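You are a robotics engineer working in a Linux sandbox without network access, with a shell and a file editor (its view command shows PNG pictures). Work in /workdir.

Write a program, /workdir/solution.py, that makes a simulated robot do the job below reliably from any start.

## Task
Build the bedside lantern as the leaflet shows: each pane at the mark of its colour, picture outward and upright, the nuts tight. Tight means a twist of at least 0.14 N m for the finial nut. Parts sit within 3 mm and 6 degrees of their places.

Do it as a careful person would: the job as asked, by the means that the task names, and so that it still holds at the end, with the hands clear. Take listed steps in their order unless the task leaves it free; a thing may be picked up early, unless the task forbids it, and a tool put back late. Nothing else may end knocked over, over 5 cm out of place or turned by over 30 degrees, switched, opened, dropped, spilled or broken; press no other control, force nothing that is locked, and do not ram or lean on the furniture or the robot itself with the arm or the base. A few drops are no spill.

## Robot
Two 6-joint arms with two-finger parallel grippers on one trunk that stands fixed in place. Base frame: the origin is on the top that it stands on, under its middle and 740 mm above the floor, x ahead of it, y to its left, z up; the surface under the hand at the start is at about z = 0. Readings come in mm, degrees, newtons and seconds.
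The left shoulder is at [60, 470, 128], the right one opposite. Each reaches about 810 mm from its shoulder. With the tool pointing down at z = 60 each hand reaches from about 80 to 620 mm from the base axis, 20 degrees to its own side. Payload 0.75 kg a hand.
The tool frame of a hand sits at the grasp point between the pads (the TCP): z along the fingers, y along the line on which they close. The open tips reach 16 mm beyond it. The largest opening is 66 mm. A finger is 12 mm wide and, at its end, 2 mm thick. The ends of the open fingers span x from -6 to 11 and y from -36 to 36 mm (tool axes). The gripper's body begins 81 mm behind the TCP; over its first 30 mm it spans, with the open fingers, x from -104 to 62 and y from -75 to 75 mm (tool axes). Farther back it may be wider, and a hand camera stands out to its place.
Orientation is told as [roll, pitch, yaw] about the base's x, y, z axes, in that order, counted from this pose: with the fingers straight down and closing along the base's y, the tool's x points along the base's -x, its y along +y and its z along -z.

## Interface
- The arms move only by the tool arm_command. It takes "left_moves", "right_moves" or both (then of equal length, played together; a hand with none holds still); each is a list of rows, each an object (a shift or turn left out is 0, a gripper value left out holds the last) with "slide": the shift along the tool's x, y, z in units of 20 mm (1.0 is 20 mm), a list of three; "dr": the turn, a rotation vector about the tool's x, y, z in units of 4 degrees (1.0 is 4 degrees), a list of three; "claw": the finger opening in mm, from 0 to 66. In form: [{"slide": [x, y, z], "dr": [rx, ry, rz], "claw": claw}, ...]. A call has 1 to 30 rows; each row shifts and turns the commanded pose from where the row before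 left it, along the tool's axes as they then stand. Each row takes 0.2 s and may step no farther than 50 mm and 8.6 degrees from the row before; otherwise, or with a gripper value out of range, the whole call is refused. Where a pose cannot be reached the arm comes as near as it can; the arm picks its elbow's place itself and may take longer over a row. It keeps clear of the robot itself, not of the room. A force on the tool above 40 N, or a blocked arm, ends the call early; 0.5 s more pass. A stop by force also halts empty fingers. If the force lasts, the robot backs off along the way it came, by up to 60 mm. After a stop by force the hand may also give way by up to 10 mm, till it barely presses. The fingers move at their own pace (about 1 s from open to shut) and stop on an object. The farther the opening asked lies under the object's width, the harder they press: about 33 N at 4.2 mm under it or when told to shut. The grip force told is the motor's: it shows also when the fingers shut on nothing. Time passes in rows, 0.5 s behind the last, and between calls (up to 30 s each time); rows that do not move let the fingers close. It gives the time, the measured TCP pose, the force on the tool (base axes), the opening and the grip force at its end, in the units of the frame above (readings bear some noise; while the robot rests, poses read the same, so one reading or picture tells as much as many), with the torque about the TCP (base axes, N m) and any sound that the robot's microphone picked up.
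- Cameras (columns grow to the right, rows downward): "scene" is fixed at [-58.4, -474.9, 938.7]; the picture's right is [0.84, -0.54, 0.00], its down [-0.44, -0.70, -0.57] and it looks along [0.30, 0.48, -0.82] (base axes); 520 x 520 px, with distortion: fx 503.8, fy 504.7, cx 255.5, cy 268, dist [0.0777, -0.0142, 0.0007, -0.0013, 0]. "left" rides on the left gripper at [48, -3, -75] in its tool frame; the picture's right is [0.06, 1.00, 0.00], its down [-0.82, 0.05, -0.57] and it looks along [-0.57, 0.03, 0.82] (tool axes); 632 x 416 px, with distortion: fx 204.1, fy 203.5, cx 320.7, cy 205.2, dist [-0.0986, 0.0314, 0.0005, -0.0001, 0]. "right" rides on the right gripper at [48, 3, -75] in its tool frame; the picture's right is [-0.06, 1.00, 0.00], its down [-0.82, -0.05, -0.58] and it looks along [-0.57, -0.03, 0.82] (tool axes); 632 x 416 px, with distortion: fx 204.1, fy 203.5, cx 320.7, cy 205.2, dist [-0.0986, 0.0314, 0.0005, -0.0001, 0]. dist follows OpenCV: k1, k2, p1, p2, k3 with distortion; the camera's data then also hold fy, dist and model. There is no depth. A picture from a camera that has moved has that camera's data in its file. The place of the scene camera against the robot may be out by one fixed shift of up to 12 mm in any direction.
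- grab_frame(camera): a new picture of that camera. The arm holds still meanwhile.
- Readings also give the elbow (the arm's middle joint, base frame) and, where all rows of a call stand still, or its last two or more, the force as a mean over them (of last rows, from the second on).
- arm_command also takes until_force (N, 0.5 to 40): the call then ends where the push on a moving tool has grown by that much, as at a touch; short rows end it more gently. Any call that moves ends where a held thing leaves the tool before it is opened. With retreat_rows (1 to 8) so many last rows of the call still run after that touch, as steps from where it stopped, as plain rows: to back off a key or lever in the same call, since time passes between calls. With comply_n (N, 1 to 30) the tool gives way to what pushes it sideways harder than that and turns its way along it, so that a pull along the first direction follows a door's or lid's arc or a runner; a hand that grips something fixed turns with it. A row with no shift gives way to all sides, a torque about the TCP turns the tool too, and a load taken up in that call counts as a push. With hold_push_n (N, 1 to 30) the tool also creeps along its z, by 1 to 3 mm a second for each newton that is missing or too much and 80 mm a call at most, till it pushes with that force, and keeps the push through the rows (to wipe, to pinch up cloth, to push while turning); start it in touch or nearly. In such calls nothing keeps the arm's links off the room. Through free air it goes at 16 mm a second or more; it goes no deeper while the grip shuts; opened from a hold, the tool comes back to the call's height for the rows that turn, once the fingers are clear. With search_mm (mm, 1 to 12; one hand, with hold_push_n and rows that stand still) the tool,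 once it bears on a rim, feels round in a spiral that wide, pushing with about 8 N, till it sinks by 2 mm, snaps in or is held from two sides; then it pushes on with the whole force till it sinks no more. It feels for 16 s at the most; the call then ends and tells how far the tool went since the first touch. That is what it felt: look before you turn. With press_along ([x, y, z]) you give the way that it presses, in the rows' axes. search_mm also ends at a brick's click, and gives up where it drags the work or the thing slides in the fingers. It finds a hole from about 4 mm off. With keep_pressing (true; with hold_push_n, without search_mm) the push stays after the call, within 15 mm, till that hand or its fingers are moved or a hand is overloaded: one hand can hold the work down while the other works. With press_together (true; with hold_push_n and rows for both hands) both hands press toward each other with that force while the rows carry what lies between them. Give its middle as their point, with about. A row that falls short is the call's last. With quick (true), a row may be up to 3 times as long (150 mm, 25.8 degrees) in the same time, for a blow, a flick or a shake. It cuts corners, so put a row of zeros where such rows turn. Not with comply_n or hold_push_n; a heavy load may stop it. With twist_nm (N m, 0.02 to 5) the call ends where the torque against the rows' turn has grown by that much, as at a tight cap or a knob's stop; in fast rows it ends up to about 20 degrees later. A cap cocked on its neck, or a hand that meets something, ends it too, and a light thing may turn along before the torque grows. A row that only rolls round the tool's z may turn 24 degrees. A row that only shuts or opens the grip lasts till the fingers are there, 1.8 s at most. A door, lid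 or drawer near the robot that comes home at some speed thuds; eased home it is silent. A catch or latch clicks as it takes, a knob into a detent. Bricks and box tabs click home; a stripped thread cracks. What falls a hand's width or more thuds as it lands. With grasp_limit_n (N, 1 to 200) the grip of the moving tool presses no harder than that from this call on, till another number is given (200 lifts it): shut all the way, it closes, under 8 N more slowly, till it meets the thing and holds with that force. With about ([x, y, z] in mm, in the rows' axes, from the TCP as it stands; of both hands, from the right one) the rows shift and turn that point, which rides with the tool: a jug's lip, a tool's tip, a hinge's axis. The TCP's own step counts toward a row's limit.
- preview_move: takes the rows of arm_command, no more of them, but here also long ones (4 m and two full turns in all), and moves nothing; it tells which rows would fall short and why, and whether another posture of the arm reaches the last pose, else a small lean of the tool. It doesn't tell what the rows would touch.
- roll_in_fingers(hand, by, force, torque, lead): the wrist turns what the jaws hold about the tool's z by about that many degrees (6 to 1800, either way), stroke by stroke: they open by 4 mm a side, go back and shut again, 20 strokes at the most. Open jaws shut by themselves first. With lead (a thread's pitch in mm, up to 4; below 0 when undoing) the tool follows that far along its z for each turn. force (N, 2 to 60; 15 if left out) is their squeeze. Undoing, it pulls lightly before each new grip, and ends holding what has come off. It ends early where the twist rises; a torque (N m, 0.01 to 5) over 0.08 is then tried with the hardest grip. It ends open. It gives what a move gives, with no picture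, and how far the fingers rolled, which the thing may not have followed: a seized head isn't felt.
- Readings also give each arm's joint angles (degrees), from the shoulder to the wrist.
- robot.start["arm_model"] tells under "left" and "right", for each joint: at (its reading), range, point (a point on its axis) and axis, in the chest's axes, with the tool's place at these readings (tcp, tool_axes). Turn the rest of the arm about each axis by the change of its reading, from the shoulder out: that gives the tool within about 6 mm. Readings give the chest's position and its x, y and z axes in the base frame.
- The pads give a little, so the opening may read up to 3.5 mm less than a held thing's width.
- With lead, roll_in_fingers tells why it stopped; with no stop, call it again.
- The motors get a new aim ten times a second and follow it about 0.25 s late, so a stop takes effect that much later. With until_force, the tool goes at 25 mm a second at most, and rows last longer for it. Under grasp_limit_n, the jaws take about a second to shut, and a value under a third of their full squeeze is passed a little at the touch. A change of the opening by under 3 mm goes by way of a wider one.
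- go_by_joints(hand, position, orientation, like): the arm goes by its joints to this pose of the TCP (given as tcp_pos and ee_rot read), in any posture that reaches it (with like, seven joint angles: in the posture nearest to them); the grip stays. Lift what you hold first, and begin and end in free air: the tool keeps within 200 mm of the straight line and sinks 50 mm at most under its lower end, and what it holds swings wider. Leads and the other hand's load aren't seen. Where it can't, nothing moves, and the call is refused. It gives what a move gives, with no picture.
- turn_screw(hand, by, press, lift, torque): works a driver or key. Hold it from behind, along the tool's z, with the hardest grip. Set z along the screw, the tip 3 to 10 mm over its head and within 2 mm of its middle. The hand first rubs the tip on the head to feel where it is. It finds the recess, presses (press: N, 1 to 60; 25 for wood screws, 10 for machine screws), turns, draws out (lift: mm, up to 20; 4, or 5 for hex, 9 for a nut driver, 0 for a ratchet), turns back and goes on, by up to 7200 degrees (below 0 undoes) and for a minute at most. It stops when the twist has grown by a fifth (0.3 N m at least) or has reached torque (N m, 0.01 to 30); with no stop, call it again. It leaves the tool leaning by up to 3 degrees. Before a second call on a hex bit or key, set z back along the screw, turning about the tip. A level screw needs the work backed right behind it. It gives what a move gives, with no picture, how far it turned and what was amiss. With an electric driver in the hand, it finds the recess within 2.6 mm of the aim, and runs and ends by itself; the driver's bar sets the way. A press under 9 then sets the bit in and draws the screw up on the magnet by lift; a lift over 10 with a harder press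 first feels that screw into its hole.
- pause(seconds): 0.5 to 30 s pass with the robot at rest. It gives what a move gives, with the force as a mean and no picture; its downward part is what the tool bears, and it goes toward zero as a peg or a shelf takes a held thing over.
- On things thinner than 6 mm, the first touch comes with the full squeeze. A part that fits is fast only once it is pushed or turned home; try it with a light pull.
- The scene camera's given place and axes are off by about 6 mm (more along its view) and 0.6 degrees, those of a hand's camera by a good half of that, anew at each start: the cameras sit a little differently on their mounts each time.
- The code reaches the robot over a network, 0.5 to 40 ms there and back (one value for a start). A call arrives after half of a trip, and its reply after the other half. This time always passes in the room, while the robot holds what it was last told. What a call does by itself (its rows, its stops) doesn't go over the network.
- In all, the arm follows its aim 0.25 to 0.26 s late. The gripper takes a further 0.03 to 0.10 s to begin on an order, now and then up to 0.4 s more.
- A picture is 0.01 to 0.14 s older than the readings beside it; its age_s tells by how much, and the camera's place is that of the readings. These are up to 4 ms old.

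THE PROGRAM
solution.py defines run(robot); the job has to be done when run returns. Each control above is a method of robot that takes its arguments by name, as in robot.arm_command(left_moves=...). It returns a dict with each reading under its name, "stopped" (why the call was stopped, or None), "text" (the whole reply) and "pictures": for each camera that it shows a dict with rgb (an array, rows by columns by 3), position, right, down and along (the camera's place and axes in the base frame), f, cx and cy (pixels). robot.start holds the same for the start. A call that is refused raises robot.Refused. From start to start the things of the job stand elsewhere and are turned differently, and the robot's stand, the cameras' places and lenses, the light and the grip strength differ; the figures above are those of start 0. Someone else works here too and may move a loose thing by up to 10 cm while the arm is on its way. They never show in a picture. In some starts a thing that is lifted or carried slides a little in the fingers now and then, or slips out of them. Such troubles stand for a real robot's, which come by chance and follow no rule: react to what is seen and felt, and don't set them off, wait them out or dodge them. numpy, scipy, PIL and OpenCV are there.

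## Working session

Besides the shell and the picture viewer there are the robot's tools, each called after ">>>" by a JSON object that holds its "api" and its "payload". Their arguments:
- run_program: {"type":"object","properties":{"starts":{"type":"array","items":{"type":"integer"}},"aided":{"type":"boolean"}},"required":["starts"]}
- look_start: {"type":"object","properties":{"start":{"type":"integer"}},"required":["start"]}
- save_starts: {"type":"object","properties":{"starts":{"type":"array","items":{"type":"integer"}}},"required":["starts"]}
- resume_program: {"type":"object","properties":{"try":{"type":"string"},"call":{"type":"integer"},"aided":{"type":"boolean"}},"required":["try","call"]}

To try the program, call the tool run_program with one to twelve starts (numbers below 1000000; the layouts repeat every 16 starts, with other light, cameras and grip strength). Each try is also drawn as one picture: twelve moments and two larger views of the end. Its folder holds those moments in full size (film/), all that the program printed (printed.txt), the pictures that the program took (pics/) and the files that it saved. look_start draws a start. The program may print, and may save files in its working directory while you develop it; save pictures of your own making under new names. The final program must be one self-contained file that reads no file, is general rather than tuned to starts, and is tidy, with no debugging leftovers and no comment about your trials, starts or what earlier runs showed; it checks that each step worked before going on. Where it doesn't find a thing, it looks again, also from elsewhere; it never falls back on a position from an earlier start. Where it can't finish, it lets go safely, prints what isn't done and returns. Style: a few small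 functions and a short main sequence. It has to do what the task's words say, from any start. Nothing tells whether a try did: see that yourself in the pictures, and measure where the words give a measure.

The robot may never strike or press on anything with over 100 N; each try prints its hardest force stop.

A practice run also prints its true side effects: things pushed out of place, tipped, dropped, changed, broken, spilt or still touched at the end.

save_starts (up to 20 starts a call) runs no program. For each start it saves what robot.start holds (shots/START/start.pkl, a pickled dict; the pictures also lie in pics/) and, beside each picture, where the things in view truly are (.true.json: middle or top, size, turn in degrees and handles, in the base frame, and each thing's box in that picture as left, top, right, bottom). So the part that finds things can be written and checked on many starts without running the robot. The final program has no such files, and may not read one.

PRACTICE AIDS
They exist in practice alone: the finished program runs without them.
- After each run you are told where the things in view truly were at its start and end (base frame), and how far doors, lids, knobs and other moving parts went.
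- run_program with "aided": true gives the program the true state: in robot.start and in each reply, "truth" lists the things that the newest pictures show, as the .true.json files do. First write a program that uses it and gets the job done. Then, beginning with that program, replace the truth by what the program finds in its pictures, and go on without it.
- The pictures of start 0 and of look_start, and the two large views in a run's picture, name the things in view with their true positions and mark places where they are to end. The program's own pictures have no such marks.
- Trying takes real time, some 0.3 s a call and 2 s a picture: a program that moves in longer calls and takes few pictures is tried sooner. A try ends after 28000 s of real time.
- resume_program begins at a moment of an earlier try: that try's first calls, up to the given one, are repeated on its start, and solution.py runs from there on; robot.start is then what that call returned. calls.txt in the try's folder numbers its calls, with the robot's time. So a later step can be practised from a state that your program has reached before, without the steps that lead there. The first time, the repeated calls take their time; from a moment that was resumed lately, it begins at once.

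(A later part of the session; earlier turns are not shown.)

```bash
cd /workdir; cat src/a_geometry.py src/b_shapes.py; cat devtools.py
```

```text
"""Builds the bedside lantern: candle, posts, panes, top frame, nuts and roof on the base.

The hand cameras find the parts by colour and then follow them by their edges. One Kalman filter holds
the poses of all parts and the errors of both arms, so each picture also calibrates the arm that took it.
Lengths are in mm and angles in degrees; a pose is a 4 x 4 matrix.
"""
import contextlib
import functools
import itertools
import math
import operator

import cv2
import numpy as np
from numpy.linalg import inv, norm
from scipy.spatial import ConvexHull
from scipy.spatial.transform import Rotation

RAD = math.pi / 180
X, Y, Z = np.eye(3)
first = operator.itemgetter(0)


class Failure(Exception):
    """The job cannot be finished."""


class Mishap(Failure):
    """A step went wrong, but may be tried again."""


# ---------------------------------------------------------------- geometry

def pose(shift=(0, 0, 0), turn=(0, 0, 0)):
    result = np.eye(4)
    result[:3, :3] = cv2.Rodrigues(np.array(turn, float) * RAD)[0]
    result[:3, 3] = shift
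    return result


def unpose(frame):
    """Shift and rotation vector of a pose, as six numbers."""
    return np.r_[frame[:3, 3], Rotation.from_matrix(frame[:3, :3]).as_rotvec(degrees=True)]


def nudged(frame, step):
    return frame @ pose(step[:3], step[3:])


def shifted(frame, shift):
    return pose(shift) @ frame


def between(start, end, share):
    return nudged(start, share * unpose(inv(start) @ end))


def moved(frame, points):
    return np.asarray(points, float) @ frame[:3, :3].T + frame[:3, 3]


def unit(vectors):
    return vectors / (norm(vectors, axis=-1, keepdims=True) + 1e-12)


def heading(vector):
    return math.degrees(math.atan2(vector[1], vector[0]))


def tilt(frame):
    return math.degrees(math.acos(np.clip(frame[2, 2], -1, 1)))


def adjoint(frame):
    """Turns a small step in the frame's own axes into a twist in its parent's axes."""
    axes = frame[:3, :3]
    return np.block([[axes, np.cross(frame[:3, 3], axes.T).T * RAD], [np.zeros((3, 3)), axes]])


def spread(slack):
    return np.diag(np.square(slack))


def pointing(place, yaw, lean=0, bank=0):
    """Tool pose with the fingers down, leaning forward along the yaw and banked to the side."""
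    return pose(place, yaw * Z) @ pose(turn=(180 - lean) * Y) @ pose(turn=bank * X)


# ---------------------------------------------------------------- kinematics

UPPER_ARM, FOREARM, HAND = 305.94, 300.0, 199.7
LINKS = ((0, Z), (0, Y), (UPPER_ARM, Y), (0, Z), (FOREARM, Y), (0, Z))
LOWEST = np.array([-170, -85, 16, -150, 18, -168])
HIGHEST = np.array([170, 76, 158, 150, 121, 168])


def joint_frames(root, angles):
    """The frames of the six joints, and last that of the tool."""
    frames = []
    for (length, axis), angle in zip(LINKS, angles):
        root = root @ pose(length * Z, angle * axis)
        frames.append(root)
    return frames + [root @ pose(HAND * Z)]


def joint_angles(root, tool, least_bend=0):
    """Inverse kinematics, elbow up. Out of reach, the elbow comes out with the least bend."""
    tool = inv(root) @ tool
    wrist = tool[:3, 3] - HAND * tool[:3, 2]
    cosine = (wrist @ wrist - UPPER_ARM ** 2 - FOREARM ** 2) / (2 * UPPER_ARM * FOREARM)
    elbow = math.acos(np.clip(cosine, -1, math.cos(least_bend * RAD)))
    shoulder = (math.atan2(norm(wrist[:2]), wrist[2])
                - math.atan2(FOREARM * math.sin(elbow), UPPER_ARM + FOREARM * math.cos(elbow)))
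    rest = inv(pose(turn=heading(wrist) * Z) @ pose(turn=(shoulder + elbow) / RAD * Y)) @ tool
    return np.array([heading(wrist), shoulder / RAD, elbow / RAD,
                     heading(rest[:2, 2]), tilt(rest), heading(rest[2, :2] * (-1, 1))])


# ---------------------------------------------------------------- shapes

def box(low, high):
    return np.array(list(itertools.product(*zip(low, high))), float)


def circle(radius, height, corners=24, centre=(0, 0)):
    angles = (np.arange(corners) + 0.5) * 2 * math.pi / corners
    return np.c_[centre[0] + radius * np.cos(angles), centre[1] + radius * np.sin(angles), np.full(corners, height)]


def lathe(profile, corners=24, centre=(0, 0)):
    return np.vstack([circle(radius, height, corners, centre) for radius, height in profile])


def rectangle(low, high, height):
    return box((*low, height), (*high, height))[[0, 2, 6, 4]]


def fourfold(*parts):
    return [moved(pose(turn=90 * k * Z), part) for k in range(4) for part in parts]


class Shape:
    """Convex solids and loops drawn on their top faces, with sample points along all edges."""

    def __init__(self, solids, loops=(), spacing=3.0):
        self.solids, self.planes, edges = solids, [], []
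        for corners in solids:
            hull = ConvexHull(corners)
            self.planes.append(np.unique(hull.equations.round(5), axis=0))
            for i, neighbours in enumerate(hull.neighbors):
                for j in neighbours[neighbours > i]:
                    faces = hull.equations[[i, j], :3]
                    if faces[0] @ faces[1] < 0.9999:
                        edges.append((*corners[np.intersect1d(hull.simplices[i], hull.simplices[j])], *faces))
        edges += [(a, b, Z, Z) for loop in loops for a, b in zip(loop, np.roll(loop, 1, axis=0))]
        rows = []
        for a, b, one, other in edges:
            count = math.ceil(norm(b - a) / spacing)
            rows += [(a + (b - a) * (k + 0.5) / count, (b - a) / count, one, other) for k in range(count)]
        self.samples = np.array(rows)
        bend = (self.samples[:, 2] * self.samples[:, 3]).sum(1)
        self.sharp = (bend < 0.75) | (bend > 0.9999)
        corners = np.vstack(solids)
        self.middle = (corners.min(0) + corners.max(0)) / 2
        self.radius = norm(corners - self.middle, axis=1).max()
        points = np.vstack([corners, self.samples[:, 0]])
        self.points = points[np.unique((points / 5).round(), axis=0, return_index=True)[1]]

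    def edges(self, eye):
        """Points and steps along the outline and the sharp edges that face an eye."""
        front = ((eye - self.samples[:, :1]) * self.samples[:, 2:]).sum(2) > 0
        return self.samples[(front[:, 0] != front[:, 1]) | (front[:, 0] & self.sharp), :2]

    def hides(self, points, eye):
        hidden, rays = np.zeros(len(points), bool), unit(points - eye)
        if not np.any(norm(np.cross(self.middle - eye, rays), axis=1) < self.radius):
            return hidden
        for planes in self.planes:
            near = points @ planes[:, :3].T + planes[:, 3] + 0.2
            rate = planes[:, :3] @ eye + planes[:, 3] + 0.2 - near + 1e-9
            crossing = -near / rate
            hidden |= np.where(rate < 0, crossing, 0).max(1).clip(0) < np.where(rate > 0, crossing, 1).min(1).clip(None, 1)
        return hidden

    def distances(self, points):
        return np.min([(points @ planes[:, :3].T + planes[:, 3]).max(-1) for planes in self.planes], axis=0)


def gap_between(one, here, other, there):
    """A lower bound for the distance between two placed shapes; below zero where they overlap."""
    apart = norm(moved(here, one.middle) - moved(there, other.middle)) - one.radius - other.radius
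    if apart > 50:
        return apart
    relative = inv(there) @ here
    return min(other.distances(moved(relative, one.points)).min(), one.distances(moved(inv(relative), other.points)).min())


def gap_among(these, those):
    return min((gap_between(*one, *other) for one in these for other in those), default=np.inf)


BOARD_TOP, BASE_TOP, ROD_TOP, PITCH, SOCKET = 9, 22, 154, 55, 18
POST_HEIGHT, PANE_HEIGHT, FRAME_HEIGHT, NUT_SINK, THREAD = 120, 115, 8, 3.3, 0.87
FRAME_SEAT = SOCKET + POST_HEIGHT
FRAME_TOP = FRAME_SEAT + FRAME_HEIGHT
ROD = lathe([(2.1, BASE_TOP), (2.1, ROD_TOP)], 12, (PITCH, PITCH))
BASE = Shape([box((-80, -80, 0), (80, 80, BASE_TOP)), *fourfold(ROD)],
             fourfold(rectangle((64.9, -25.4), (74.9, 25.4), BASE_TOP)), 4)
POST = Shape([box((-11, -11, 0), (11, 11, POST_HEIGHT))],
             [circle(2.8, POST_HEIGHT, 12), *fourfold(rectangle((6.7, -2), (11, 2), POST_HEIGHT))])
PANE = Shape([box((-1.5, -48, 0), (1.5, 48, PANE_HEIGHT))])
FRAME = Shape([box((-75, -75, 0), (75, 75, FRAME_HEIGHT))],
              [rectangle((-34, -34), (34, 34), FRAME_HEIGHT), *fourfold(circle(2.8, FRAME_HEIGHT, 12, (PITCH, PITCH)))])
NUT = Shape([lathe([(9.8, 0), (9.8, 12.7), (2.2, 24)])], spacing=2)
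CANDLE = Shape([lathe([(19, 0), (19, 38)]), lathe([(2, 38), (4.3, 45), (0.8, 58)], 12)])
ROOF = Shape([box((-33, -33, 0), (33, 33, 6)), np.vstack([box((-40, -40, 6), (40, 40, 10)), rectangle((-4, -4), (4, 4), 28)]),
              lathe([(6, 28), (6, 43), (4.8, 44)], 12)])

FINGER = np.array([(8.8, 0.25, 16.5), (-1.15, -0.12, 15.5), (15.2, 17.5, -19), (-18.5, 4.74, -31)])


def fingers(gap):
    return [(FINGER + gap / 2 * Y) * (1, side, 1) for side in (1, -1)]


@functools.lru_cache(None)
def jaws(gap):
    finger = np.vstack([rectangle((-2, 0), (9.5, 2.5), 16.5), box((-27, 0, -68), (27, 24, -35))]) + gap / 2 * Y
    return Shape([finger, finger * (1, -1, 1)], spacing=6)


HOUSING = Shape([box((-31, -81, -100), (31, 81, -64)), box((27, -16, -97), (67, 16, -68)),
                 box((-110, -27, -139), (-36, 27, -80)), box((-36, -36, -228), (36, 36, -97))], spacing=12)
ARM_TUBE = Shape([box((-38, -38, -30), (38, 38, FOREARM - 30))], spacing=25)
BOARD_SIZE = np.array([340, 780])
BOARD = Shape([box((*-BOARD_SIZE / 2, 0), (*BOARD_SIZE / 2, BOARD_TOP - 2))], spacing=500)
LEAFLET = Shape([np.vstack([rectangle((200, -215), (400, 215), 0), rectangle((372, -215), (378, 215), 275)])], spacing=20)
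TABLE = Shape([box((-400, -900, -100), (900, 900, -2)), box((830, -900, 0), (930, 900, 900))], spacing=500)
MAST = Shape([lathe([(57, 0), (57, 45), (38, 100)], 12), np.vstack([circle(25, 100, 8), circle(35, 900, 8, (-290, 0))])], spacing=15)
ARM_FOOT = Shape([box((-105, -105, -128), (105, 105, -105)), lathe([(116, -128), (114, -40), (100, 45)], 16)], spacing=20)


import sys,pickle,json,time,glob,traceback
sys.path[:0]=['/workdir','/workdir/tools']
import main as M
from main import *
np.set_printoptions(suppress=True,linewidth=200,precision=2)
def draw(photo,things,sc=2,flip=True):
    s=photo.arm.scene; im=cv2.resize((255*(photo.rgb/255.)**.7).astype(np.uint8)[...,::-1],None,fx=sc,fy=sc,interpolation=cv2.INTER_CUBIC); eye=photo.eye
    for t in things:
        E=s.visible_edges(photo,t,t.world)
        for u in photo.pixels(moved(inv(eye)@t.world,E[:,0])): cv2.circle(im,tuple(np.int32(((u+.5)*sc-.5)*16)),10,(0,255,0),-1,cv2.LINE_AA,4)
    return im[::-1,::-1].copy() if flip else im
class Fake:
    def __init__(s,i): s.start=pickle.load(open(f'/workdir/shots/{i}/start.pkl','rb'))
def sd(scene,a,b):
    e=inv(adjoint(a.world))@(a.twists()-b.twists()); return np.sqrt(np.diag(e@scene.cov@e.T))
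VARY=True; TRUTH={}; RECORD=[None]; VARIANTS=[]
class Rec:
    """counts calls, so that a state can be saved for resume_program"""
    def __init__(s,robot,n=0): s.__dict__['r']=robot; s.__dict__['n']=[n]
    def __getattr__(s,k):
        if k in('start','Refused'): return getattr(s.r,k)
        def call(**kw):
            s.n[0]+=1; r=getattr(s.r,k)(**kw)
            if RECORD[0]: pickle.dump((k,kw,{a:b if a!='pictures' else {c:{e:f for e,f in d.items() if e!='rgb'} for c,d in b.items()} for a,b in r.items() if a not in('truth','text')}),RECORD[0]); RECORD[0].flush()
            if k=='grab_frame' and r.get('truth'): TRUTH['now']=r['truth']
            if k=='go_by_joints': log(s.n[0],'  go_by_joints',kw['hand'],r['stopped'],'clock',r['clock'])
            return r
        return call
SHAPES={v:k for k,v in vars(M).items() if isinstance(v,Shape)}
def shape_named(n): return getattr(M,n) if isinstance(n,str) else jaws(n)
def save(name,robot,state):
    import copyreg
    copyreg.pickle(Rec,lambda o:(int,()))
    copyreg.pickle(Shape,lambda o:(shape_named,(SHAPES.get(o,66),)))
    for a in state['arms']: a.reply={k:v for k,v in a.reply.items() if k!='pictures'}
    pickle.dump(dict(state,n=robot.n[0]),open(name+'.pkl','wb')); log('saved',name,'at call',robot.n[0])
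def load(path,robot=None):
    st=pickle.load(open(path,'rb'))
    for a in st['arms']: a.robot=robot
    if robot: robot.n[0]=st['n']
    return st
LOG=[None]
def log(*a):
    if LOG[0] is None: LOG[0]=open('log.txt','w')
    print(*a,file=LOG[0],flush=True)
def f1(v,n=1): return '['+' '.join(f'{x:.{n}f}' for x in v)+']'
def true_of(t):
    c=moved(t.world,t.shape.middle); T=[x for x in TRUTH.get('now',()) if x['name'].endswith(t.name.split()[-1])]
    if not T: return ''
    x=min(T,key=lambda x:norm(x['centre']-c)); return f"true{f1(x['centre'],0)}y{x.get('yaw')}t{x.get('tilt')} d{f1(x['centre']-c,0)}"
def hook(robot,st,pictures=True):
    look0,carry0,plan0,play0,inspect0,site0,bring0=M.look,M.move_along,M.plan,M.Arm.play,M.inspect,M.work_site,M.bring
    def look(photo,things=None):
        sc=photo.arm.scene; before={t:inv(photo.eye)@t.world for t in sc.things}; r=look0(photo,things)
        log(robot.n[0],' look',photo.arm.name[0],*[f"{t.name.replace(' pane','')}:{v:.2f}/{norm(unpose(inv(before[t])@inv(photo.eye)@t.world)[:3]):.1f}" for t,v in r.items()])
        if pictures and 'parts' in st: cv2.imwrite(f'o{robot.n[0]:04d}{photo.arm.name[0]}.jpg',draw(photo,list(r)),[cv2.IMWRITE_JPEG_QUALITY,80])
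        return r
    def carry(arm,thing,place,h):
        r=carry0(arm,thing,place,h); log(robot.n[0],'  along',round(h,1),'at',f1(place.offset(thing)),f1(unpose(inv(place.above(0))@thing.world)[3:]),'F',f1(arm.force,0),'gap',arm.gap,arm.reply['stopped'] or ''); return r
    def plan(arms,t,*a,**k):
        t0=time.process_time(); r=plan0(arms,t,*a,**k); lean=round(tilt(r[1].tool@pose(turn=180*Y)))*np.sign(r[1].tool[2,0])
        log(robot.n[0],'PLAN',t.name,f1(t.world[:3,3],0),r[0].name,'lean',lean,'effort',[round(easiest_hold(t,r[0],r[1],p)[0]) for p in r[2:4]],'to',f1(r[3].above(0)[:3,3],0),'last' if r[4] else 'STOP',round(time.process_time()-t0,1),'s'); return r
    def inspect(arms,t):
        r=inspect0(arms,t); log(robot.n[0],'INSPECT',t.name,r,f1(t.world[:3,3]),'tilt',round(tilt(t.world)),true_of(t)); return r
    def site(arms,b):
        r=site0(arms,b); log('SITE',f1(r),'from',f1(unpose(b.world))); return r
    def bring(arms,base,t,*a,**k):
        r=bring0(arms,base,t,*a,**k); st['done']=st.get('done',0)+1; log(robot.n[0],'DONE',t.name,'t',arms[0].reply['clock'],'cpu',round(time.process_time()),'base',f1(unpose(base.world))); save('s%02d'%st['done'],robot,st); return r
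    J=open('joints.txt','w')
    def play(arm,path,*a,**k):
        a0,q0=arm.aim,arm.joints.angles; r=play0(arm,path,*a,**k)
        print(robot.n[0],arm.name[0],len(path),f"{arm.reply['clock']:.1f}",'d',f1(arm.aim-a0,2),'lead',f1(arm.aim-arm.joints.angles,2),'q',f1(arm.joints.angles,0),'p',f1(arm.tool.world[:3,3]),'F',f1(arm.force,0),'M',f1(arm.reply[arm.name+'_moment'],2),'gap',arm.gap,arm.reply[arm.name+'_grip_force'],*[l for l in arm.reply['text'].split('\n') if not l.startswith(('left_','right_','clock','chest','left joints','right joints','stops so far'))],file=J,flush=True)
        if not r: log(robot.n[0],'STOPPED',arm.name,arm.reply['stopped'])
        return r
    M.look,M.move_along,M.plan,M.Arm.play,M.inspect,M.work_site,M.bring=look,carry,plan,play,inspect,site,bring
    for n in ('take_hold','set_down','release','watch','check_hold','tighten','slide_base','back_off','new_stroke'):
        def wrap(f,n=n):
            def g(arm,*a,**k):
                try: r=f(arm,*a,**k)
                except Failure as e: log(robot.n[0],'MISHAP in',n,e); raise
                t=a[0]; log(robot.n[0],n.upper(),arm.name[0],'t',arm.reply['clock'],'gap',arm.gap,f1(arm.tool.world[:3,3]),*(['ecc',f1(moved(inv(arm.tool.world)@t.world,(0,0,12))),'lean',f1((inv(arm.tool.world)@t.world)[:2,2]/RAD),'rod',f1(t.world[:2,3]),'yaw %.1f'%unpose(t.parent.world)[5]] if n=='new_stroke' else []),*((f1(unpose(t.local@t.grasp.tool if t.parent is arm.tool else t.local)),true_of(t)) if isinstance(t,Node) else ())); return r
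            return g
        setattr(M,n,wrap(getattr(M,n)))
    insert0,steer0,wiggle0=M.insert,M.Arm.steer,M.Arm.wiggle
    def insert(arm,t,place,aside):
        log(robot.n[0],'INSERT',t.name,arm.name[0],'aside',f1(aside)); r=insert0(arm,t,place,aside)
        log(robot.n[0],'INSERTED' if r else 'NOTIN',t.name,'depth',place.depth,'at',f1(place.offset(t)),f1(unpose(inv(place.above(0))@t.world)[3:]),true_of(t)); return r
    def steer(arm,local,target,*a):
        n=robot.n[0]; steer0(arm,local,target,*a); log(robot.n[0],'  steer',robot.n[0]-n,'moves, left',f1(unpose(inv(target)@arm.tool.world@local)))
    def wiggle(arm):
        wiggle0(arm); log(robot.n[0],'  WIGGLE F',f1(arm.force,0))
    M.insert,M.Arm.steer,M.Arm.wiggle=insert,steer,wiggle
    track0,thread0,tighten0=M.track,M.on_thread,M.tighten
    def track(photo,base):
        b=base.world; m0=M.Scene.measure; got=[]
        M.Scene.measure=lambda *a,**k:got.append(m0(*a,**k)) or got[-1]
        r=track0(photo,base); M.Scene.measure=m0
        log(robot.n[0],' track',photo.arm.name[0],'%.2f'%(got[0] or 0),f1(unpose(inv(b)@base.world)),'tilt %.1f'%tilt(base.world))
        if pictures and (not r or sys._getframe(1).f_code.co_name!='<listcomp>' and sys._getframe(1).f_code.co_name!='observe'): cv2.imwrite(f't{robot.n[0]:04d}{photo.arm.name[0]}.jpg',draw(photo,[base]),[cv2.IMWRITE_JPEG_QUALITY,80])
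        return r
    def on_thread(arm,seat,touch):
        r=thread0(arm,seat,touch); log(robot.n[0],'THREAD',r,'rise %.1f'%((arm.tool.world-arm.tool_at(touch))[:3,3]@seat.parent.world[:3,2]),'F',f1(arm.force,0)); return r
    def tighten(arm,nut,seat):
        log(robot.n[0],'VARIANT',round(arm.squeeze),0); return tighten0(arm,nut,seat)
    turn0=M.turn_nut; cnt=[int(abs(robot.start['left_tcp_pos'][0])*10)]; cur=[None]
    def turn_nut(arm,nut,base,thread):
        cnt[0]+=1; v=cnt[0]%3; y0=M.YIELDING
        if VARY: M.QUICK=(320,45,45)[v]; M.YIELDING=np.array(((0,0,0,0,0,0),(0,0,0,0,1,0),(1,0,0,1,1,0))[v])
        n=robot.n[0]; r=turn0(arm,nut,base,thread); M.YIELDING=y0
        log(robot.n[0],'TURN','v',v,'x',cur[0],'from',n,'thread %.2f -> %.2f twist %.3f'%(thread,*r))
        if VARY: cur[0]=(0.9,2.5)[(cnt[0]//3+1)%2]; M.RUNNING_GRIP=pose((cur[0],0,9))
        return r
    M.turn_nut=turn_nut
    M.track,M.on_thread,M.tighten=track,on_thread,tighten
    stock0=M.take_stock
    def take_stock(arms):
        st['arms']=arms; r=stock0(arms); st['base'],st['parts']=r; log(robot.n[0],'STOCK',*[t.name+f1(t.world[:3,3],0) for t in arms[0].scene.things]); save('s00',robot,st); return r
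    M.take_stock=take_stock
@contextlib.contextmanager
def guard(robot,st):
    try: yield
    except Exception as e:
        tb=e.__traceback__; loc={}
        while tb:
            loc.update({k:v for k,v in tb.tb_frame.f_locals.items() if isinstance(v,(np.ndarray,Node,Arm,Grasp,Place,float))}); tb=tb.tb_next
        log(traceback.format_exc()); print('CRASH',repr(e)); save('crash',robot,dict(st,loc=loc))
def explain(a,way,claw=66):
    sc=a.scene; held=a.held
    for p,q_ in zip(way,way[1:]):
      for q in np.linspace(p,q_,6):
        body=a.body(q,claw); body+=[(t.shape,body[0][1]@t.local) for t in held]
        obs=[(t.shape,t.world,t.name) for t in sc.things if t not in held]+[(*f,SHAPES[f[0]]) for i,f in enumerate(sc.fixtures)]+[(*b,'other') for b in a.other.body(a.other.joints.angles,a.other.gap)]
        g=sorted((round(gap_between(*b,*o[:2])),i,o[2]) for o in obs for i,b in enumerate(body))
        print(f1(body[0][1][:3,3],0),f1(q,0),g[:3])
def full(robot):
    RECORD[0]=open('replies.pkl','wb'); pickle.dump(robot.start,RECORD[0]); open('main_copy.txt','w').write(open('/workdir/main.py').read())
    robot=Rec(robot); st={}; hook(robot,st)
    with guard(robot,st): M.run(robot)
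    log('END',robot.n[0],'cpu',round(time.process_time()))
```

```bash
cd /workdir; cat /tmp/rf2.py; ls; ls runs 2>/dev/null | tail -15; cat src/c_vision.py
```

```text
import sys; sys.path[:0]=['/workdir','/workdir/tools']
from devtools import *
import replay
def at(run,state,upto,fn):
    """replay from saved state is not possible mid-step: emulate by placing the arm at the logged reply"""
run,sn,n,name=sys.argv[1],sys.argv[2],int(sys.argv[3]),sys.argv[4]
st=load(f'runs/{run}/{sn}.pkl'); arms=st['arms']; base=st['base']; nuts=st['parts'][4]
start,R=replay.records(run)
for a in arms:
    r=next(x[2] for x in R[n-1::-1] if x[0]=='arm_command' and a.name+'_moves' in x[1]); a.note(r)
arm=[a for a in arms if a.name==name][0]
nut=[t for t in nuts if t.parent is not base][0]
g=GRASPS[NUT][0]; nut.grasp=g; nut.put(arm.tool,inv(g.tool),SNUG)
rods=[Place(base, side @ pose((PITCH, PITCH, ROD_TOP - NUT_SINK)), NUT_SINK, plumb=True) for side in SIDES]
rod=min(rods,key=lambda r:norm(r.above(0)[:2,3]-np.array(sys.argv[5:7],float)))
e,end=easiest_hold(nut,arm,g,rod); print('effort',e)
goal=arm.raised(end.above(end.depth)@inv(nut.local),HOVER)
print('start',f1(arm.joints.angles),arm.clearance(arm.joints.angles,arm.gap),'goal',f1(arm.solve(goal)),arm.clearance(arm.solve(goal),arm.gap))
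print(arm.route(goal,arm.gap))
explain(arm,[arm.joints.angles,arm.solve(arm.raised(arm.tool.world,160)),arm.solve(arm.raised(goal,40)),arm.solve(goal)],arm.gap)
__pycache__
build.sh
dev.py
devtools.py
kin.py
main.py
old
pics
runs
shots
solution.py
src
start0
tools
vis0.py
vis1.py
049_start103
049_start106
049_start96
050_start114
050_start115
050_start116
050_start117
050_start119
050_start120
050_start121
050_start124
050_start125
050_start126
050_start127
050_start97
# ---------------------------------------------------------------- pictures

def camera_pose(picture):
    result = pose(picture["position"])
    result[:3, :3] = Rotation.from_matrix(np.c_[picture["right"], picture["down"], picture["along"]]).as_matrix()
    return result


class Photo:
    """A picture from a hand's camera, with the arm's reading and the part that its own fingers leave free."""

    def __init__(self, picture, arm):
        self.arm, self.reading, self.gap, self.rgb = arm, arm.reading, arm.gap, picture["rgb"]
        self.angles, self.other_arm = arm.joints.angles, arm.other.body(arm.other.joints.angles, arm.other.gap)
        self.focal = np.array([picture["f"], picture["fy"]])
        self.centre = np.array([picture["cx"], picture["cy"]])
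        self.dist = np.array(picture["dist"], float)

    def free(self):
        height, width = self.rgb.shape[:2]
        free = np.pad(np.ones((height - 64, width - 8), np.uint8), ((4, 60), (4, 4)))
        for finger, border in zip(fingers(self.gap), (width, 0)):
            a, b, c, d = self.pixels(moved(inv(self.arm.camera.local), finger))
            outline = np.int32([[b, a, c, c - (0, 14), (border, c[1] - 22), (border, height), (d[0], height), d]])
            cv2.polylines(cv2.fillPoly(free, outline, 0), outline, True, 0, 7)
        return free

    @functools.lru_cache(4)
    def smoothed(self):
        return cv2.GaussianBlur(np.sqrt(self.rgb.astype(np.float32) + 8) / 5, (0, 0), 0.6)

    @property
    def eye(self):
        return self.arm.tool_at(self.angles) @ self.arm.camera.local

    @contextlib.contextmanager
    def recalled(self):
        """For the while, sets the arm's estimate to where this photo was taken."""
        present = self.arm.reading
        self.arm.follow(self.reading)
        yield
        self.arm.follow(present)

    def pixels(self, points):
        """Where points, given in the camera's axes, lie in the picture."""
        x, y = np.moveaxis(np.clip(points[..., :2] / np.maximum(points[..., 2:], 1e-3), -3, 3), -1, 0)
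        k1, k2, p1, p2 = self.dist[:4]
        square = x * x + y * y
        gain = 1 + k1 * square + k2 * square ** 2 + 2 * (p1 * y + p2 * x)
        return np.stack([x * gain + p2 * square, y * gain + p1 * square], -1) * self.focal + self.centre

    def shows(self, points):
        column, row = np.moveaxis(self.pixels(points).round().astype(int), -1, 0)
        height, width = self.free.shape
        return (self.free[row.clip(0, height - 1), column.clip(0, width - 1)] > 0) & (points[..., 2] > 20)

    def project(self, frame, edges):
        """Pixels and normals of edge samples, their lengths in pixels, and how a step of the frame moves them."""
        points = moved(frame, edges[:, 0])
        pixels = self.pixels(points)
        slope = (self.pixels(points[:, None] + 0.01 * frame[:3, :3].T) - pixels[:, None]) * 100
        along = np.einsum("nk,nkj->nj", edges[:, 1], slope)
        normals = unit(along)[:, ::-1] * (-1, 1)
        across = np.einsum("nkj,nj->nk", slope, normals)
        return pixels, normals, norm(along, axis=1), np.c_[across, np.cross(edges[:, 0], across) * RAD]

    def contrast(self, pixels, normals, reach):
        """Edge strength across each sample, in steps of half a pixel from -reach to reach."""
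        offsets = np.arange(-reach - 0.5, reach + 0.6, 0.5)[:, None]
        values = 0
        for side in (-1.2, 0, 1.2):
            where = np.float32((pixels + side * normals[:, ::-1] * (1, -1))[:, None] + offsets * normals[:, None])
            values += cv2.remap(self.smoothed(), where, None, cv2.INTER_CUBIC, borderMode=cv2.BORDER_REPLICATE) / 3
        return norm(values[:, 2:] - values[:, :-2], axis=-1)


def nearest_edges(strength, reach):
    """Offset in pixels and trust of the best edge in each contrast profile."""
    inner, offsets = strength[:, 1:-1], np.arange(-reach + 0.5, reach, 0.5)
    peaks = (inner >= strength[:, :-2]) & (inner > strength[:, 2:])
    best = (peaks * np.sqrt(inner) * np.exp(-(offsets / reach) ** 2)).argmax(1)
    rows = np.arange(len(best))
    a, b, c = (strength[rows, best + k] for k in range(3))
    trust = peaks[rows, best] * np.clip(b / 0.09 - 0.3, 0, 1)
    return offsets[best] + np.clip(0.25 * (a - c) / np.minimum(a - 2 * b + c, -1e-6), -0.5, 0.5), trust


def coarse_step(views, cov):
    """Random search, within the uncertainty, for the step that lays the edges best on those in the photos."""
    projected = [photo.project(frame, edges[::1 + len(edges) * len(views) // 250]) for photo, frame, edges in views]
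    _, _, lengths, slopes = map(np.concatenate, zip(*projected))
    slopes = slopes @ np.linalg.cholesky(cov)
    spread = np.percentile(norm(slopes, axis=1), 70)
    if spread < 0.7:
        return np.zeros(6)
    reach = int(min(4 * spread + 3, 60))
    strength = np.vstack([view[0].contrast(pixels, normals, reach) for view, (pixels, normals, _, _) in zip(views, projected)])
    strength = strength / (strength + 0.12)
    strength = (strength - cv2.blur(strength, (25, 1))) * np.float32(lengths.clip(0, 3) / lengths.clip(0, 3).sum())[:, None]
    random, best, size = np.random.default_rng(0), np.zeros((1, 6)), 1.2
    while size * spread > 0.25:
        steps = np.vstack([best, best[random.integers(len(best), size=1200)] + size * random.normal(size=(1200, 6))])
        smooth = cv2.GaussianBlur(strength, (25, 1), min(4, 0.5 * size * spread))
        columns = (2 * (steps @ slopes.T + reach) + 0.5).astype(int).clip(0, 4 * reach)
        score = smooth[np.arange(len(slopes)), columns].sum(1) - 0.002 * (steps ** 2).sum(1)
        best, size = steps[np.argsort(-score)[:20]], size * 0.5
    return np.linalg.cholesky(cov) @ best[0]


def fit_edges(photo, frame, edges, cov):
    """The step of the frame that fits the picture, its covariance, and the share of edges that are found."""
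    step = coarse_step([(photo, frame, edges)], cov)
    for reach in (3, 2, 2):
        pixels, normals, lengths, slopes = photo.project(nudged(frame, step), edges)
        offsets, trust = nearest_edges(photo.contrast(pixels, normals, reach), reach)
        wanted, lengths = offsets + slopes @ step, lengths.clip(0, 4) / 4
        for scale in (reach / 2, 0.7, 0.5):
            weights = trust * lengths / (1 + ((slopes @ step - wanted) / scale) ** 2) ** 2 / 0.5 ** 2
            left = inv(inv(cov) + slopes.T @ (slopes * weights[:, None]))
            step = left @ slopes.T @ (weights * wanted)
    return step, left, (trust * lengths)[abs(slopes @ step - wanted) < 0.8].sum() / lengths.sum()


# ---------------------------------------------------------------- the estimate

class Node:
    """A frame that rides on a parent; its small error is six numbers of the filter's state."""

    def __init__(self, scene, parent=None, local=np.eye(4), slack=np.zeros(6), shape=None, name=""):
        self.scene, self.shape, self.name, self.grasp = scene, shape, name, None
        self.columns = slice(len(scene.cov), len(scene.cov) + 6)
        scene.cov = np.pad(scene.cov, (0, 6))
        scene.nodes.append(self)
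        self.put(parent, local, slack)

    def put(self, parent, local, slack, depth=0):
        """Moves the frame to a new parent, on which it is guided for `depth` upward."""
        self.parent, self.local, self.depth = parent, local, depth
        self.scene.cov[self.columns] = self.scene.cov[:, self.columns] = 0
        self.loosen(slack)

    def loosen(self, slack):
        self.scene.cov[self.columns, self.columns] += spread(slack)

    def correct(self, step):
        self.local = nudged(self.local, step)

    @property
    def world(self):
        return self.local if self.parent is None else self.parent.world @ self.local

    def own_twists(self):
        return adjoint(self.world)

    def twists(self):
        """How each number of the state moves this frame."""
        twists = np.zeros((6, len(self.scene.cov))) if self.parent is None else self.parent.twists()
        twists[:, self.columns] = self.own_twists()
        return twists


class Joints(Node):
    """The joints of an arm, whose true angles lie off the readings by constant amounts."""
    angles = offsets = np.zeros(6)

    def correct(self, step):
        self.offsets = self.offsets + step

    @property
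    def world(self):
        return joint_frames(self.parent.world, self.angles + self.offsets)[-1]

    def own_twists(self):
        frames = joint_frames(self.parent.world, self.angles + self.offsets)
        return np.array([adjoint(frame)[:, 3:] @ axis for frame, (_, axis) in zip(frames, LINKS)]).T


class Scene:
    """All frames, and the covariance of their errors."""

    def __init__(self):
        self.cov, self.nodes = np.zeros((0, 0)), []
        self.fixtures = [(TABLE, pose()), (MAST, pose())]
        self.table, self.board = Node(self), pose()

    def floor(self, point, margin=0):
        """The height of the board or the table under a point."""
        return BOARD_TOP * bool(np.all(abs(moved(inv(self.board), point)[:2]) < BOARD_SIZE / 2 + margin))

    @property
    def things(self):
        return [node for node in self.nodes if node.shape is not None]

    def clearance(self, body, ignored=()):
        """The distance between some placed shapes and all else but the arms."""
        return gap_among(body, [(thing.shape, thing.world) for thing in self.things if thing not in ignored] + self.fixtures)

    def visible_edges(self, photo, thing, frame):
        """The edges that the photo would show of a thing at this pose, with those of all parts mounted on it."""
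        eye, seen = photo.eye, []
        parts = [part for part in self.things if thing in (part, part.parent)]
        placed = [(part.shape, frame @ inv(thing.world) @ part.world) for part in parts]
        for shape, place in placed:
            edges = shape.edges(moved(inv(place), eye[:3, 3]))
            seen.append(np.stack([moved(place, edges[:, 0]), edges[:, 1] @ place[:3, :3].T], 1))
        edges = np.vstack(seen)
        edges = edges[photo.shows(moved(inv(eye), edges[:, 0]))]
        placed += [(other.shape, other.world) for other in self.things if other not in parts]
        for shape, place in placed + photo.other_arm:
            edges = edges[~shape.hides(moved(inv(place), edges[:, 0]), moved(inv(place), eye[:3, 3]))]
        return np.stack([moved(inv(frame), edges[:, 0]), edges[:, 1] @ frame[:3, :3]], 1)

    def relation(self, camera, thing):
        """How the state moves a thing against a camera, and the covariance of that."""
        effect = inv(adjoint(thing.world)) @ (thing.twists() - camera.twists())
        return effect, effect @ self.cov @ effect.T + spread([0.12, 0.12, 0.12, 0.06, 0.06, 0.06])

    def update(self, camera, thing, step, left):
        """Takes in that the thing, seen from the camera, lies this step away, with this covariance left."""
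        effect, cov = self.relation(camera, thing)
        gain = self.cov @ effect.T @ inv(cov)
        self.cov = self.cov - gain @ (cov - left) @ gain.T
        self.cov = (self.cov + self.cov.T) / 2
        for node in self.nodes:
            node.correct(gain[node.columns] @ step)

    def hint(self, photo, thing, frame, slack):
        """Takes in a rough sighting of the thing."""
        camera, weights = photo.arm.camera, 1 / np.square(slack)
        with photo.recalled():
            left = inv(inv(self.relation(camera, thing)[1]) + np.diag(weights))
            self.update(camera, thing, left @ (weights * unpose(inv(thing.world) @ frame)), left)

    def measure(self, photo, thing, edges=None, needed=0.4):
        """Fits a thing to a photo and, if enough of its edges are found, updates all. None if it is not in view."""
        camera = photo.arm.camera
        edges = self.visible_edges(photo, thing, thing.world) if edges is None else edges
        if len(edges) < 12:
            return None
        step, left, found = fit_edges(photo, inv(camera.world) @ thing.world, edges, self.relation(camera, thing)[1])
        if found >= needed:
            self.update(camera, thing, step, left)
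        return found
```

```bash
cd /workdir; export OMP_NUM_THREADS=1; grep -n -B8 -A3 "no clear way" runs/050_start117/log.txt | cut -c1-220 | head -60; grep -n -B8 -A3 "no clear way" runs/050_start115/log.txt | cut -c1-220 | head -40
```

```text
1040-1237   steer 0 moves, left [-0.2 0.0 -7.3 0.0 0.1 -0.1]
1041-1238   steer 0 moves, left [0.2 0.3 -1.8 -0.1 -0.0 -0.3]
1042-1241 TAKE_HOLD r t 1320.3 gap 17.8 [436.9 -271.3 28.9] [1.2 0.0 2.0 0.0 0.2 0.0] true[426 -276 21]y-156.0t0 d[-10 -5 1]
1043-1243   along 30.1 at [1.6 0.6 28.3] [0.4 -0.3 0.3] F [-0 1 -6] gap 17.8 
1044-1244   along 35.0 at [1.0 -0.0 35.6] [0.4 -0.3 0.3] F [0 -0 -5] gap 17.8 
1045-1246  look r nut:0.65/0.3
1046-1246  look l
1047-1246 CHECK_HOLD r t 1323.5 gap 17.8 [437.9 -271.1 64.4] [1.1 -0.4 2.0 -0.4 0.7 0.0] true[427 -276 57]y-156.0t0 d[-10 -5 1]
1048:1247 MISHAP in set_down the right arm finds no clear way
1049-1251  look r
1050-1251  look l
1051-1253  look r nut:0.60/0.0
--
1083-1289   steer 0 moves, left [-0.1 0.9 -7.7 -0.0 -0.2 0.0]
1084-1293   steer 3 moves, left [-0.4 0.6 -2.8 -0.0 -0.2 0.5]
1085-1296 TAKE_HOLD r t 1379.3 gap 17.8 [440.2 -269.4 29.9] [1.3 0.0 2.8 0.0 0.3 0.0] true[429 -274 21]y-157.0t0 d[-10 -5 0]
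1086-1298   along 30.0 at [1.7 1.0 27.8] [0.3 -0.2 0.1] F [1 1 -5] gap 17.8 
1087-1299   along 35.0 at [1.7 0.7 36.1] [0.4 -0.4 0.2] F [2 1 -4] gap 17.8 
1088-1301  look r nut:0.59/0.6
1089-1301  look l
1090-1301 CHECK_HOLD r t 1382.5 gap 17.8 [442.0 -269.3 65.7] [1.4 -0.6 2.8 -0.5 1.3 0.0] true[430 -274 57]y-157.0t0 d[-11 -4 1]
1091:1302 MISHAP in set_down the right arm finds no clear way
1092-1306  look r
1093-1306  look l
1094-1308  look r nut:0.68/0.1
--
1125-1343   steer 0 moves, left [0.8 0.2 -8.4 -0.1 -0.3 -0.2]
1126-1344   steer 0 moves, left [0.8 0.2 -2.3 -0.1 -0.3 -0.1]
1127-1347 TAKE_HOLD r t 1434.2 gap 17.8 [439.0 -270.3 30.5] [-0.4 0.0 2.3 0.0 0.4 0.0] true[429 -275 21]y-157.0t0 d[-10 -5 -1]
1128-1349   along 30.0 at [0.0 0.4 28.4] [0.4 -0.3 0.5] F [1 0 -6] gap 17.8 
1129-1350   along 35.0 at [0.1 0.7 35.2] [0.4 -0.3 0.6] F [-0 0 -5] gap 17.8 
1130-1352  look r nut:0.62/0.4
1131-1352  look l
1132-1352 CHECK_HOLD r t 1437.3 gap 17.8 [439.5 -270.6 65.2] [-0.3 -0.2 2.1 -0.4 1.3 -0.0] true[429 -276 56]y-157.0t0 d[-11 -5 -1]
1133:1353 MISHAP in set_down the right arm finds no clear way
1134-1357  look r
1135-1357  look l
1136-1359  look r nut:0.65/0.1
--
1315-1536 MISHAP in set_down the right arm was stopped on its way
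1316-1538   go_by_joints right None clock 1616.0
1317-1539 STOPPED right stopped in row 5 (right hand): the force on the tool passed its limit at 44 N (the readings are from after the stop); the commanded pose is now the measured one
1318-1539 MISHAP in set_down the right arm was stopped on its way
1319-1541   go_by_joints right None clock 1619.1
1320-1542 STOPPED right stopped in row 5 (right hand): the force on the tool passed its limit at 53 N (the readings are from after the stop); the commanded pose is now the measured one
1321-1542 MISHAP in set_down the right arm was stopped on its way
1322-1544   go_by_joints right None clock 1622.3
1323:1546 MISHAP in set_down the right arm finds no clear way
1324-1550  look r
1325-1550  look l
1326-1550 MISHAP in check_hold the nut is not between the fingers
1030-1093   steer 1 moves, left [-0.8 -0.7 -6.4 -0.3 -0.5 -0.3]
1031-1094   steer 0 moves, left [-0.8 0.0 -1.8 -0.5 -0.5 -0.3]
1032-1095   steer 0 moves, left [-0.7 0.2 -1.0 -0.5 -0.5 -0.3]
1033-1096 TAKE_HOLD l t 1116.1 gap 18.2 [182.9 2.9 176.7] [0.5 0.0 1.1 0.0 0.4 0.0] true[188 2 167]y123.0t0 d[5 -1 -2]
1034-1098   along 30.0 at [-0.1 1.8 31.9] [0.3 0.1 0.3] F [-1 6 -2] gap 18.2 
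1035-1100  look l nut:0.91/0.1
1036-1100  look r
1037-1100 CHECK_HOLD l t 1118.2 gap 18.2 [183.3 3.7 208.4] [0.4 -0.2 1.0 -0.4 0.3 0.0] true[188 4 199]y123.0t0 d[4 0 -2]
1038:1101 MISHAP in set_down the left arm finds no clear way
1039-1105  track l 0.89 [0.1 0.1 0.0 -0.1 -0.0 0.1] tilt 0.4
1040-1105  track r 0.93 [0.5 -0.3 0.0 -0.0 -0.0 0.0] tilt 0.3
1041-1105  look l top frame:0.92/0.1
--
1081-1141  look l nut:0.72/0.5
1082-1142   steer 0 moves, left [-0.2 -0.4 -10.1 0.0 0.2 0.0]
1083-1143   steer 0 moves, left [-0.2 -0.6 1.6 0.1 0.2 -0.0]
1084-1144 TAKE_HOLD l t 1173.1 gap 17.9 [181.7 2.7 173.3] [1.6 0.0 -0.8 0.0 0.2 0.0] true[189 2 167]y124.0t0 d[6 -1 -1]
1085-1146   along 29.9 at [0.1 1.6 31.1] [0.1 0.1 0.1] F [-2 11 -4] gap 17.9 
1086-1148  look l nut:0.89/0.7
1087-1148  look r
1088-1148 CHECK_HOLD l t 1175.2 gap 17.9 [182.0 3.3 204.2] [1.3 -0.3 -1.5 -0.6 0.3 0.0] true[189 3 198]y125.0t0 d[6 -1 -1]
1089:1149 MISHAP in set_down the left arm finds no clear way
1090-1153  track l 0.89 [0.2 -0.2 0.0 -0.0 -0.0 0.1] tilt 0.5
1091-1153  track r 0.93 [0.3 -0.0 0.4 -0.0 -0.0 0.0] tilt 0.4
1092-1153  look l top frame:0.92/0.0
--
1132-1190   steer 1 moves, left [-0.1 -0.5 -7.0 -0.4 0.1 0.1]
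1133-1192   steer 1 moves, left [-0.3 0.9 -2.7 -0.9 0.1 -0.0]
1134-1194   steer 1 moves, left [-0.3 0.2 0.4 -0.8 0.1 -0.2]
1135-1195 TAKE_HOLD l t 1232.5 gap 17.7 [183.8 4.0 173.6] [0.4 0.0 -0.3 0.0 -0.1 0.0] true[190 3 167]y126.0t0 d[6 -1 -0]
1136-1197   along 30.1 at [-0.5 1.7 31.1] [0.5 -0.0 -0.3] F [-3 10 -5] gap 17.7 
1137-1199  look l nut:0.90/0.8
1138-1199  look r
1139-1199 CHECK_HOLD l t 1234.5 gap 17.7 [183.8 5.2 204.6] [0.2 -0.2 -1.1 -0.4 0.5 -0.0] true[189 5 198]y127.0t1 d[5 -0 -1]
1140:1200 MISHAP in set_down the left arm finds no clear way
1141-1204  track l 0.89 [0.1 -0.2 -0.0 0.0 -0.0 0.0] tilt 0.5
1142-1204  track r 0.91 [0.4 -0.1 0.2 -0.0 -0.1 0.1] tilt 0.4
1143-1204  look l top frame:0.93/0.0
```

```bash
cd /workdir; cat tools/replay.py; cat tools/dry.py
```

```text
"""replay(run, upto): re-runs the program of a run on its recorded replies; raises Done after call `upto`."""
import sys,pickle,os,types,cv2,numpy as np
def use_old(run):
    m=types.ModuleType('main'); sys.modules['main']=m; exec(compile(open(f'/workdir/runs/{run}/main_copy.txt').read(),f'/workdir/runs/{run}/main_copy.txt','exec'),m.__dict__); return m
class Done(BaseException): pass
def records(run):
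    f=open(f'/workdir/runs/{run}/replies.pkl','rb'); st=pickle.load(f); R=[]
    while True:
        try: R.append(pickle.load(f))
        except EOFError: return st,R
class Tape:
    class Refused(Exception): pass
    def __init__(s,run,n=0,upto=10**9,strict=True):
        s.run=run; s.start,s.R=records(run); s.n=[n]; s.upto=upto; s.strict=strict
        d=f'/workdir/runs/{run}/pics/'; F=sorted((f for f in os.listdir(d) if f.endswith('.png') and not f.startswith('000_')),key=lambda f:int(f.split('_')[0]))
        s.files=dict(zip([i+1 for i,x in enumerate(s.R) if x[0]=='grab_frame'],[d+f for f in F]))
    def __reduce__(s): return (int,())
    def __getattr__(s,k):
        if k.startswith('_'): raise AttributeError(k)
        def call(**kw):
            if s.n[0]>=min(s.upto,len(s.R)): raise Done
            k0,kw0,r=s.R[s.n[0]]; s.n[0]+=1; r=dict(r,text='')
            assert not s.strict or (k0==k and kw0.keys()==kw.keys()),('diverged',s.n[0],k,k0)
            if k0=='grab_frame':
                c=kw0['camera']; r['pictures']={c:dict(r['pictures'][c],rgb=cv2.imread(s.files[s.n[0]])[...,::-1].copy())}
            return r
        return call
def locals_at(tb):
    out={}
    while tb: out[tb.tb_frame.f_code.co_name]=dict(tb.tb_frame.f_locals); tb=tb.tb_next
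    return out
def replay(run,upto,M):
    t=Tape(run,0,upto)
    try: M.run(t)
    except Done as e: return t,locals_at(e.__traceback__)
    return t,None
import sys; sys.path[:0]=['/workdir','/workdir/tools']
from devtools import *
import io
with contextlib.redirect_stdout(io.StringIO()): from layouts import things
LIE={(1,'nut'):(116,-27),(4,'nut'):(116,-92),(13,'nut'):(116,13),(2,'candle'):(90,-178),(4,'candle'):(90,175),(12,'candle'):(90,-175),(10,'candle'):(17,177),(2,'roof'):(11,-90),(4,'roof'):(9,-175),(13,'roof'):(8,-87),(15,'roof'):(7,-88)}
class Bot:
    class Refused(Exception): pass
    def __init__(s,i):
        s.start=Fake(i).start; s.r={k:v for k,v in s.start.items() if k!='pictures'}; s.r['stopped']=None; s.r['text']=''; s.width=0; s.n=0; s.t=0; s.turn=0
        s.T={h:pose(s.r[h+'_tcp_pos'],Rotation.from_euler('xyz',s.r[h+'_ee_rot'],degrees=True).as_rotvec(degrees=True))@pose(turn=180*Y) for h in('left','right')}
    def arm_command(s,**k):
        (n,rows),=k.items(); h=n[:-6]; s.n+=1; s.t+=.5+.2*len(rows)
        for r in rows:
            assert norm(r['slide'])*20<50 and (norm(r['dr'])*4<8.6 or (norm(r['dr'][:2])<1e-4 and abs(r['dr'][2])*4<24)),r
            s.T[h]=s.T[h]@pose(np.array(r['slide'])*20,np.array(r['dr'])*4)
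        s.r[h+'_tcp_pos']=s.T[h][:3,3]; s.r[h+'_ee_rot']=Rotation.from_matrix((s.T[h]@pose(turn=180*Y))[:3,:3]).as_euler('xyz',degrees=True)
        s.r[h+'_finger_gap']=r['claw'] or s.width-1.2
        if len(rows)>1 and r['claw']==0 and r['dr'][2]>1 and norm(r['slide'])<1e-3: s.turn+=r['dr'][2]*4*(len(rows)-1)
        s.r[h+'_moment']=[0,0,max(0,s.turn-2150)*.008]
        return dict(s.r)
    def go_by_joints(s,**k): return dict(s.r)
def stock(i):
    def take_stock(arms):
        sc=arms[0].scene; M.survey(arms); T=things(i)
        if i==12: T.append(dict(name='battery candle',centre=[28,65,19],tilt=90,yaw=92,foot_top_z=[0,38]))
        g=lambda n:[t for t in T if t['name'].endswith(n)]
        c=g('frame')[0]['centre']; jig=Node(sc,sc.table,pose((c[0]-65,c[1]+205,0))); sc.board=jig.world; sc.fixtures+=[(x,jig.world) for x in(BOARD,RACKS,LEAFLET)]
        b=g('base')[0]; base=Node(sc,sc.table,pose((*b['centre'][:2],9),(b['yaw']+90)*Z),shape=BASE,name='base')
        posts=[Node(sc,jig,p,shape=POST,name='post') for p in POSTS_IN_JIG]; panes=[Node(sc,jig,PANES_IN_JIG[k],shape=PANE,name=n+' pane') for k,n in zip((1,2,3,0),MARKS)]
        frame=Node(sc,jig,FRAME_IN_JIG,shape=FRAME,name='frame')
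        def loose(n,sh,mid):
            o=[]
            for t in g(n):
                P=pose(turn=t['yaw']*Z)
                if t['tilt']>5: a,h=LIE[i,n]; P=pose(turn=a*np.cross(Z,pose(turn=h*Z)[:3,0]))@P
                o.append(Node(sc,sc.table,pose(t['centre'])@P@pose(-mid*Z),shape=sh,name=n))
            return o
        return base,(loose('candle',CANDLE,29)[0],posts,panes,frame,loose('nut',NUT,12),loose('roof',ROOF,22)[0])
    return take_stock
M.Arm.allowance=lambda a,q:np.zeros(6); M.Arm.photo=lambda a:a; M.measure_mount=lambda p:0
M.look=lambda p,things=None:{t:1 for t in things or ()}
M.track=lambda p,b:True; M.Arm.press=lambda a:None
M.best_fit=lambda p,t,g,s:(1,t.world)
M.joint_fit=lambda p,t,f,c,n=0:([1,1] if np.allclose(f,t.world) else [0,0],f)
along0=M.move_along
def along_(a,t,p,h):
    along0(a,t,p,max(h,0 if p.depth else -1)); return p.offset(t)[2]-h
M.move_along=along_
def inspect_(arms,t):
    m=moved(t.world,t.shape.middle); a=min(arms,key=lambda a:norm(m-a.root[:3,3])); n=len(M.photos_of(a,m,150+t.shape.radius))
    if n<3: OUT.append(f'(views {n})')
    return True
M.inspect=inspect_
plan0,watch0,site0,slide0=M.plan,M.watch,M.work_site,M.Arm.slide
def plan_(arms,t,*a):
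    t0=time.process_time(); r=plan0(arms,t,*a); arms[0].robot.width=r[1].width; arms[0].robot.turn=0
    e=sum(easiest_hold(t,r[0],r[1],p)[0] for p in r[2:4]); lean=round(tilt(r[1].tool@pose(turn=180*Y)))*np.sign(r[1].tool[2,0])
    OUT.append(f"{t.name.split()[0][:4]}:{r[0].name[0]}{lean:+.0f}/{e:.0f}"+('' if r[4] else '>'+f1(r[3].above(0)[:3,3],0)+('lie' if tilt(r[3].local)>9 else ''))+(f'({time.process_time()-t0:.0f}s)' if time.process_time()-t0>3 else '')); return r
def watch_(a,*k):
    n=a.robot.n; watch0(a,*k)
    if a.robot.n==n: OUT.append('(NOWATCH)')
def site_(arms,b):
    r=site0(arms,b); OUT.append('site'+f1(r[:2],0)+f1((r-b.world[:3,3])[:2],0)); return r
def slide_(a,T):
    r=slide0(a,T); q=a.joints.angles; c=a.scene.clearance(a.body(q,66)[1:],a.held); o=min(gap_between(*x,*y) for x in a.body(q,66) for y in a.other.body(a.other.joints.angles,66))
    for bad,n in ((c<4,'CLOSE'),(o<20,'ARMS'),(not a.reaches(T),'REACH')):
        if bad and not OUT[-1:]==[n]: OUT.append(n)
    return r
route0=M.Arm.route
def route_(a,T,claw):
    r=route0(a,T,claw)
    if r is None and 'watch' not in sys._getframe(1).f_code.co_name:
        OUT.append('NOWAY'+a.name[0]+sys._getframe(3).f_code.co_name+f1(a.tool.world[:3,3],0)+f1(T[:3,3],0)+'%.0f/%.0f'%(a.clearance(a.joints.angles,claw),a.clearance(a.solve(T),claw)))
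    return r
M.Arm.route=route_
M.plan,M.watch,M.work_site,M.Arm.slide=plan_,watch_,site_,slide_
if __name__=='__main__':
  for i in map(int,sys.argv[1:]):
    OUT=[]; t0=time.process_time(); M.take_stock=stock(i); b=Bot(i); f=io.StringIO()
    with contextlib.redirect_stdout(f): M.run(b)
    print(i,*OUT,'|',f.getvalue().replace('\n',' '),b.n,'calls %.0fs cpu %.0fs'%(b.t,time.process_time()-t0),flush=True)
```

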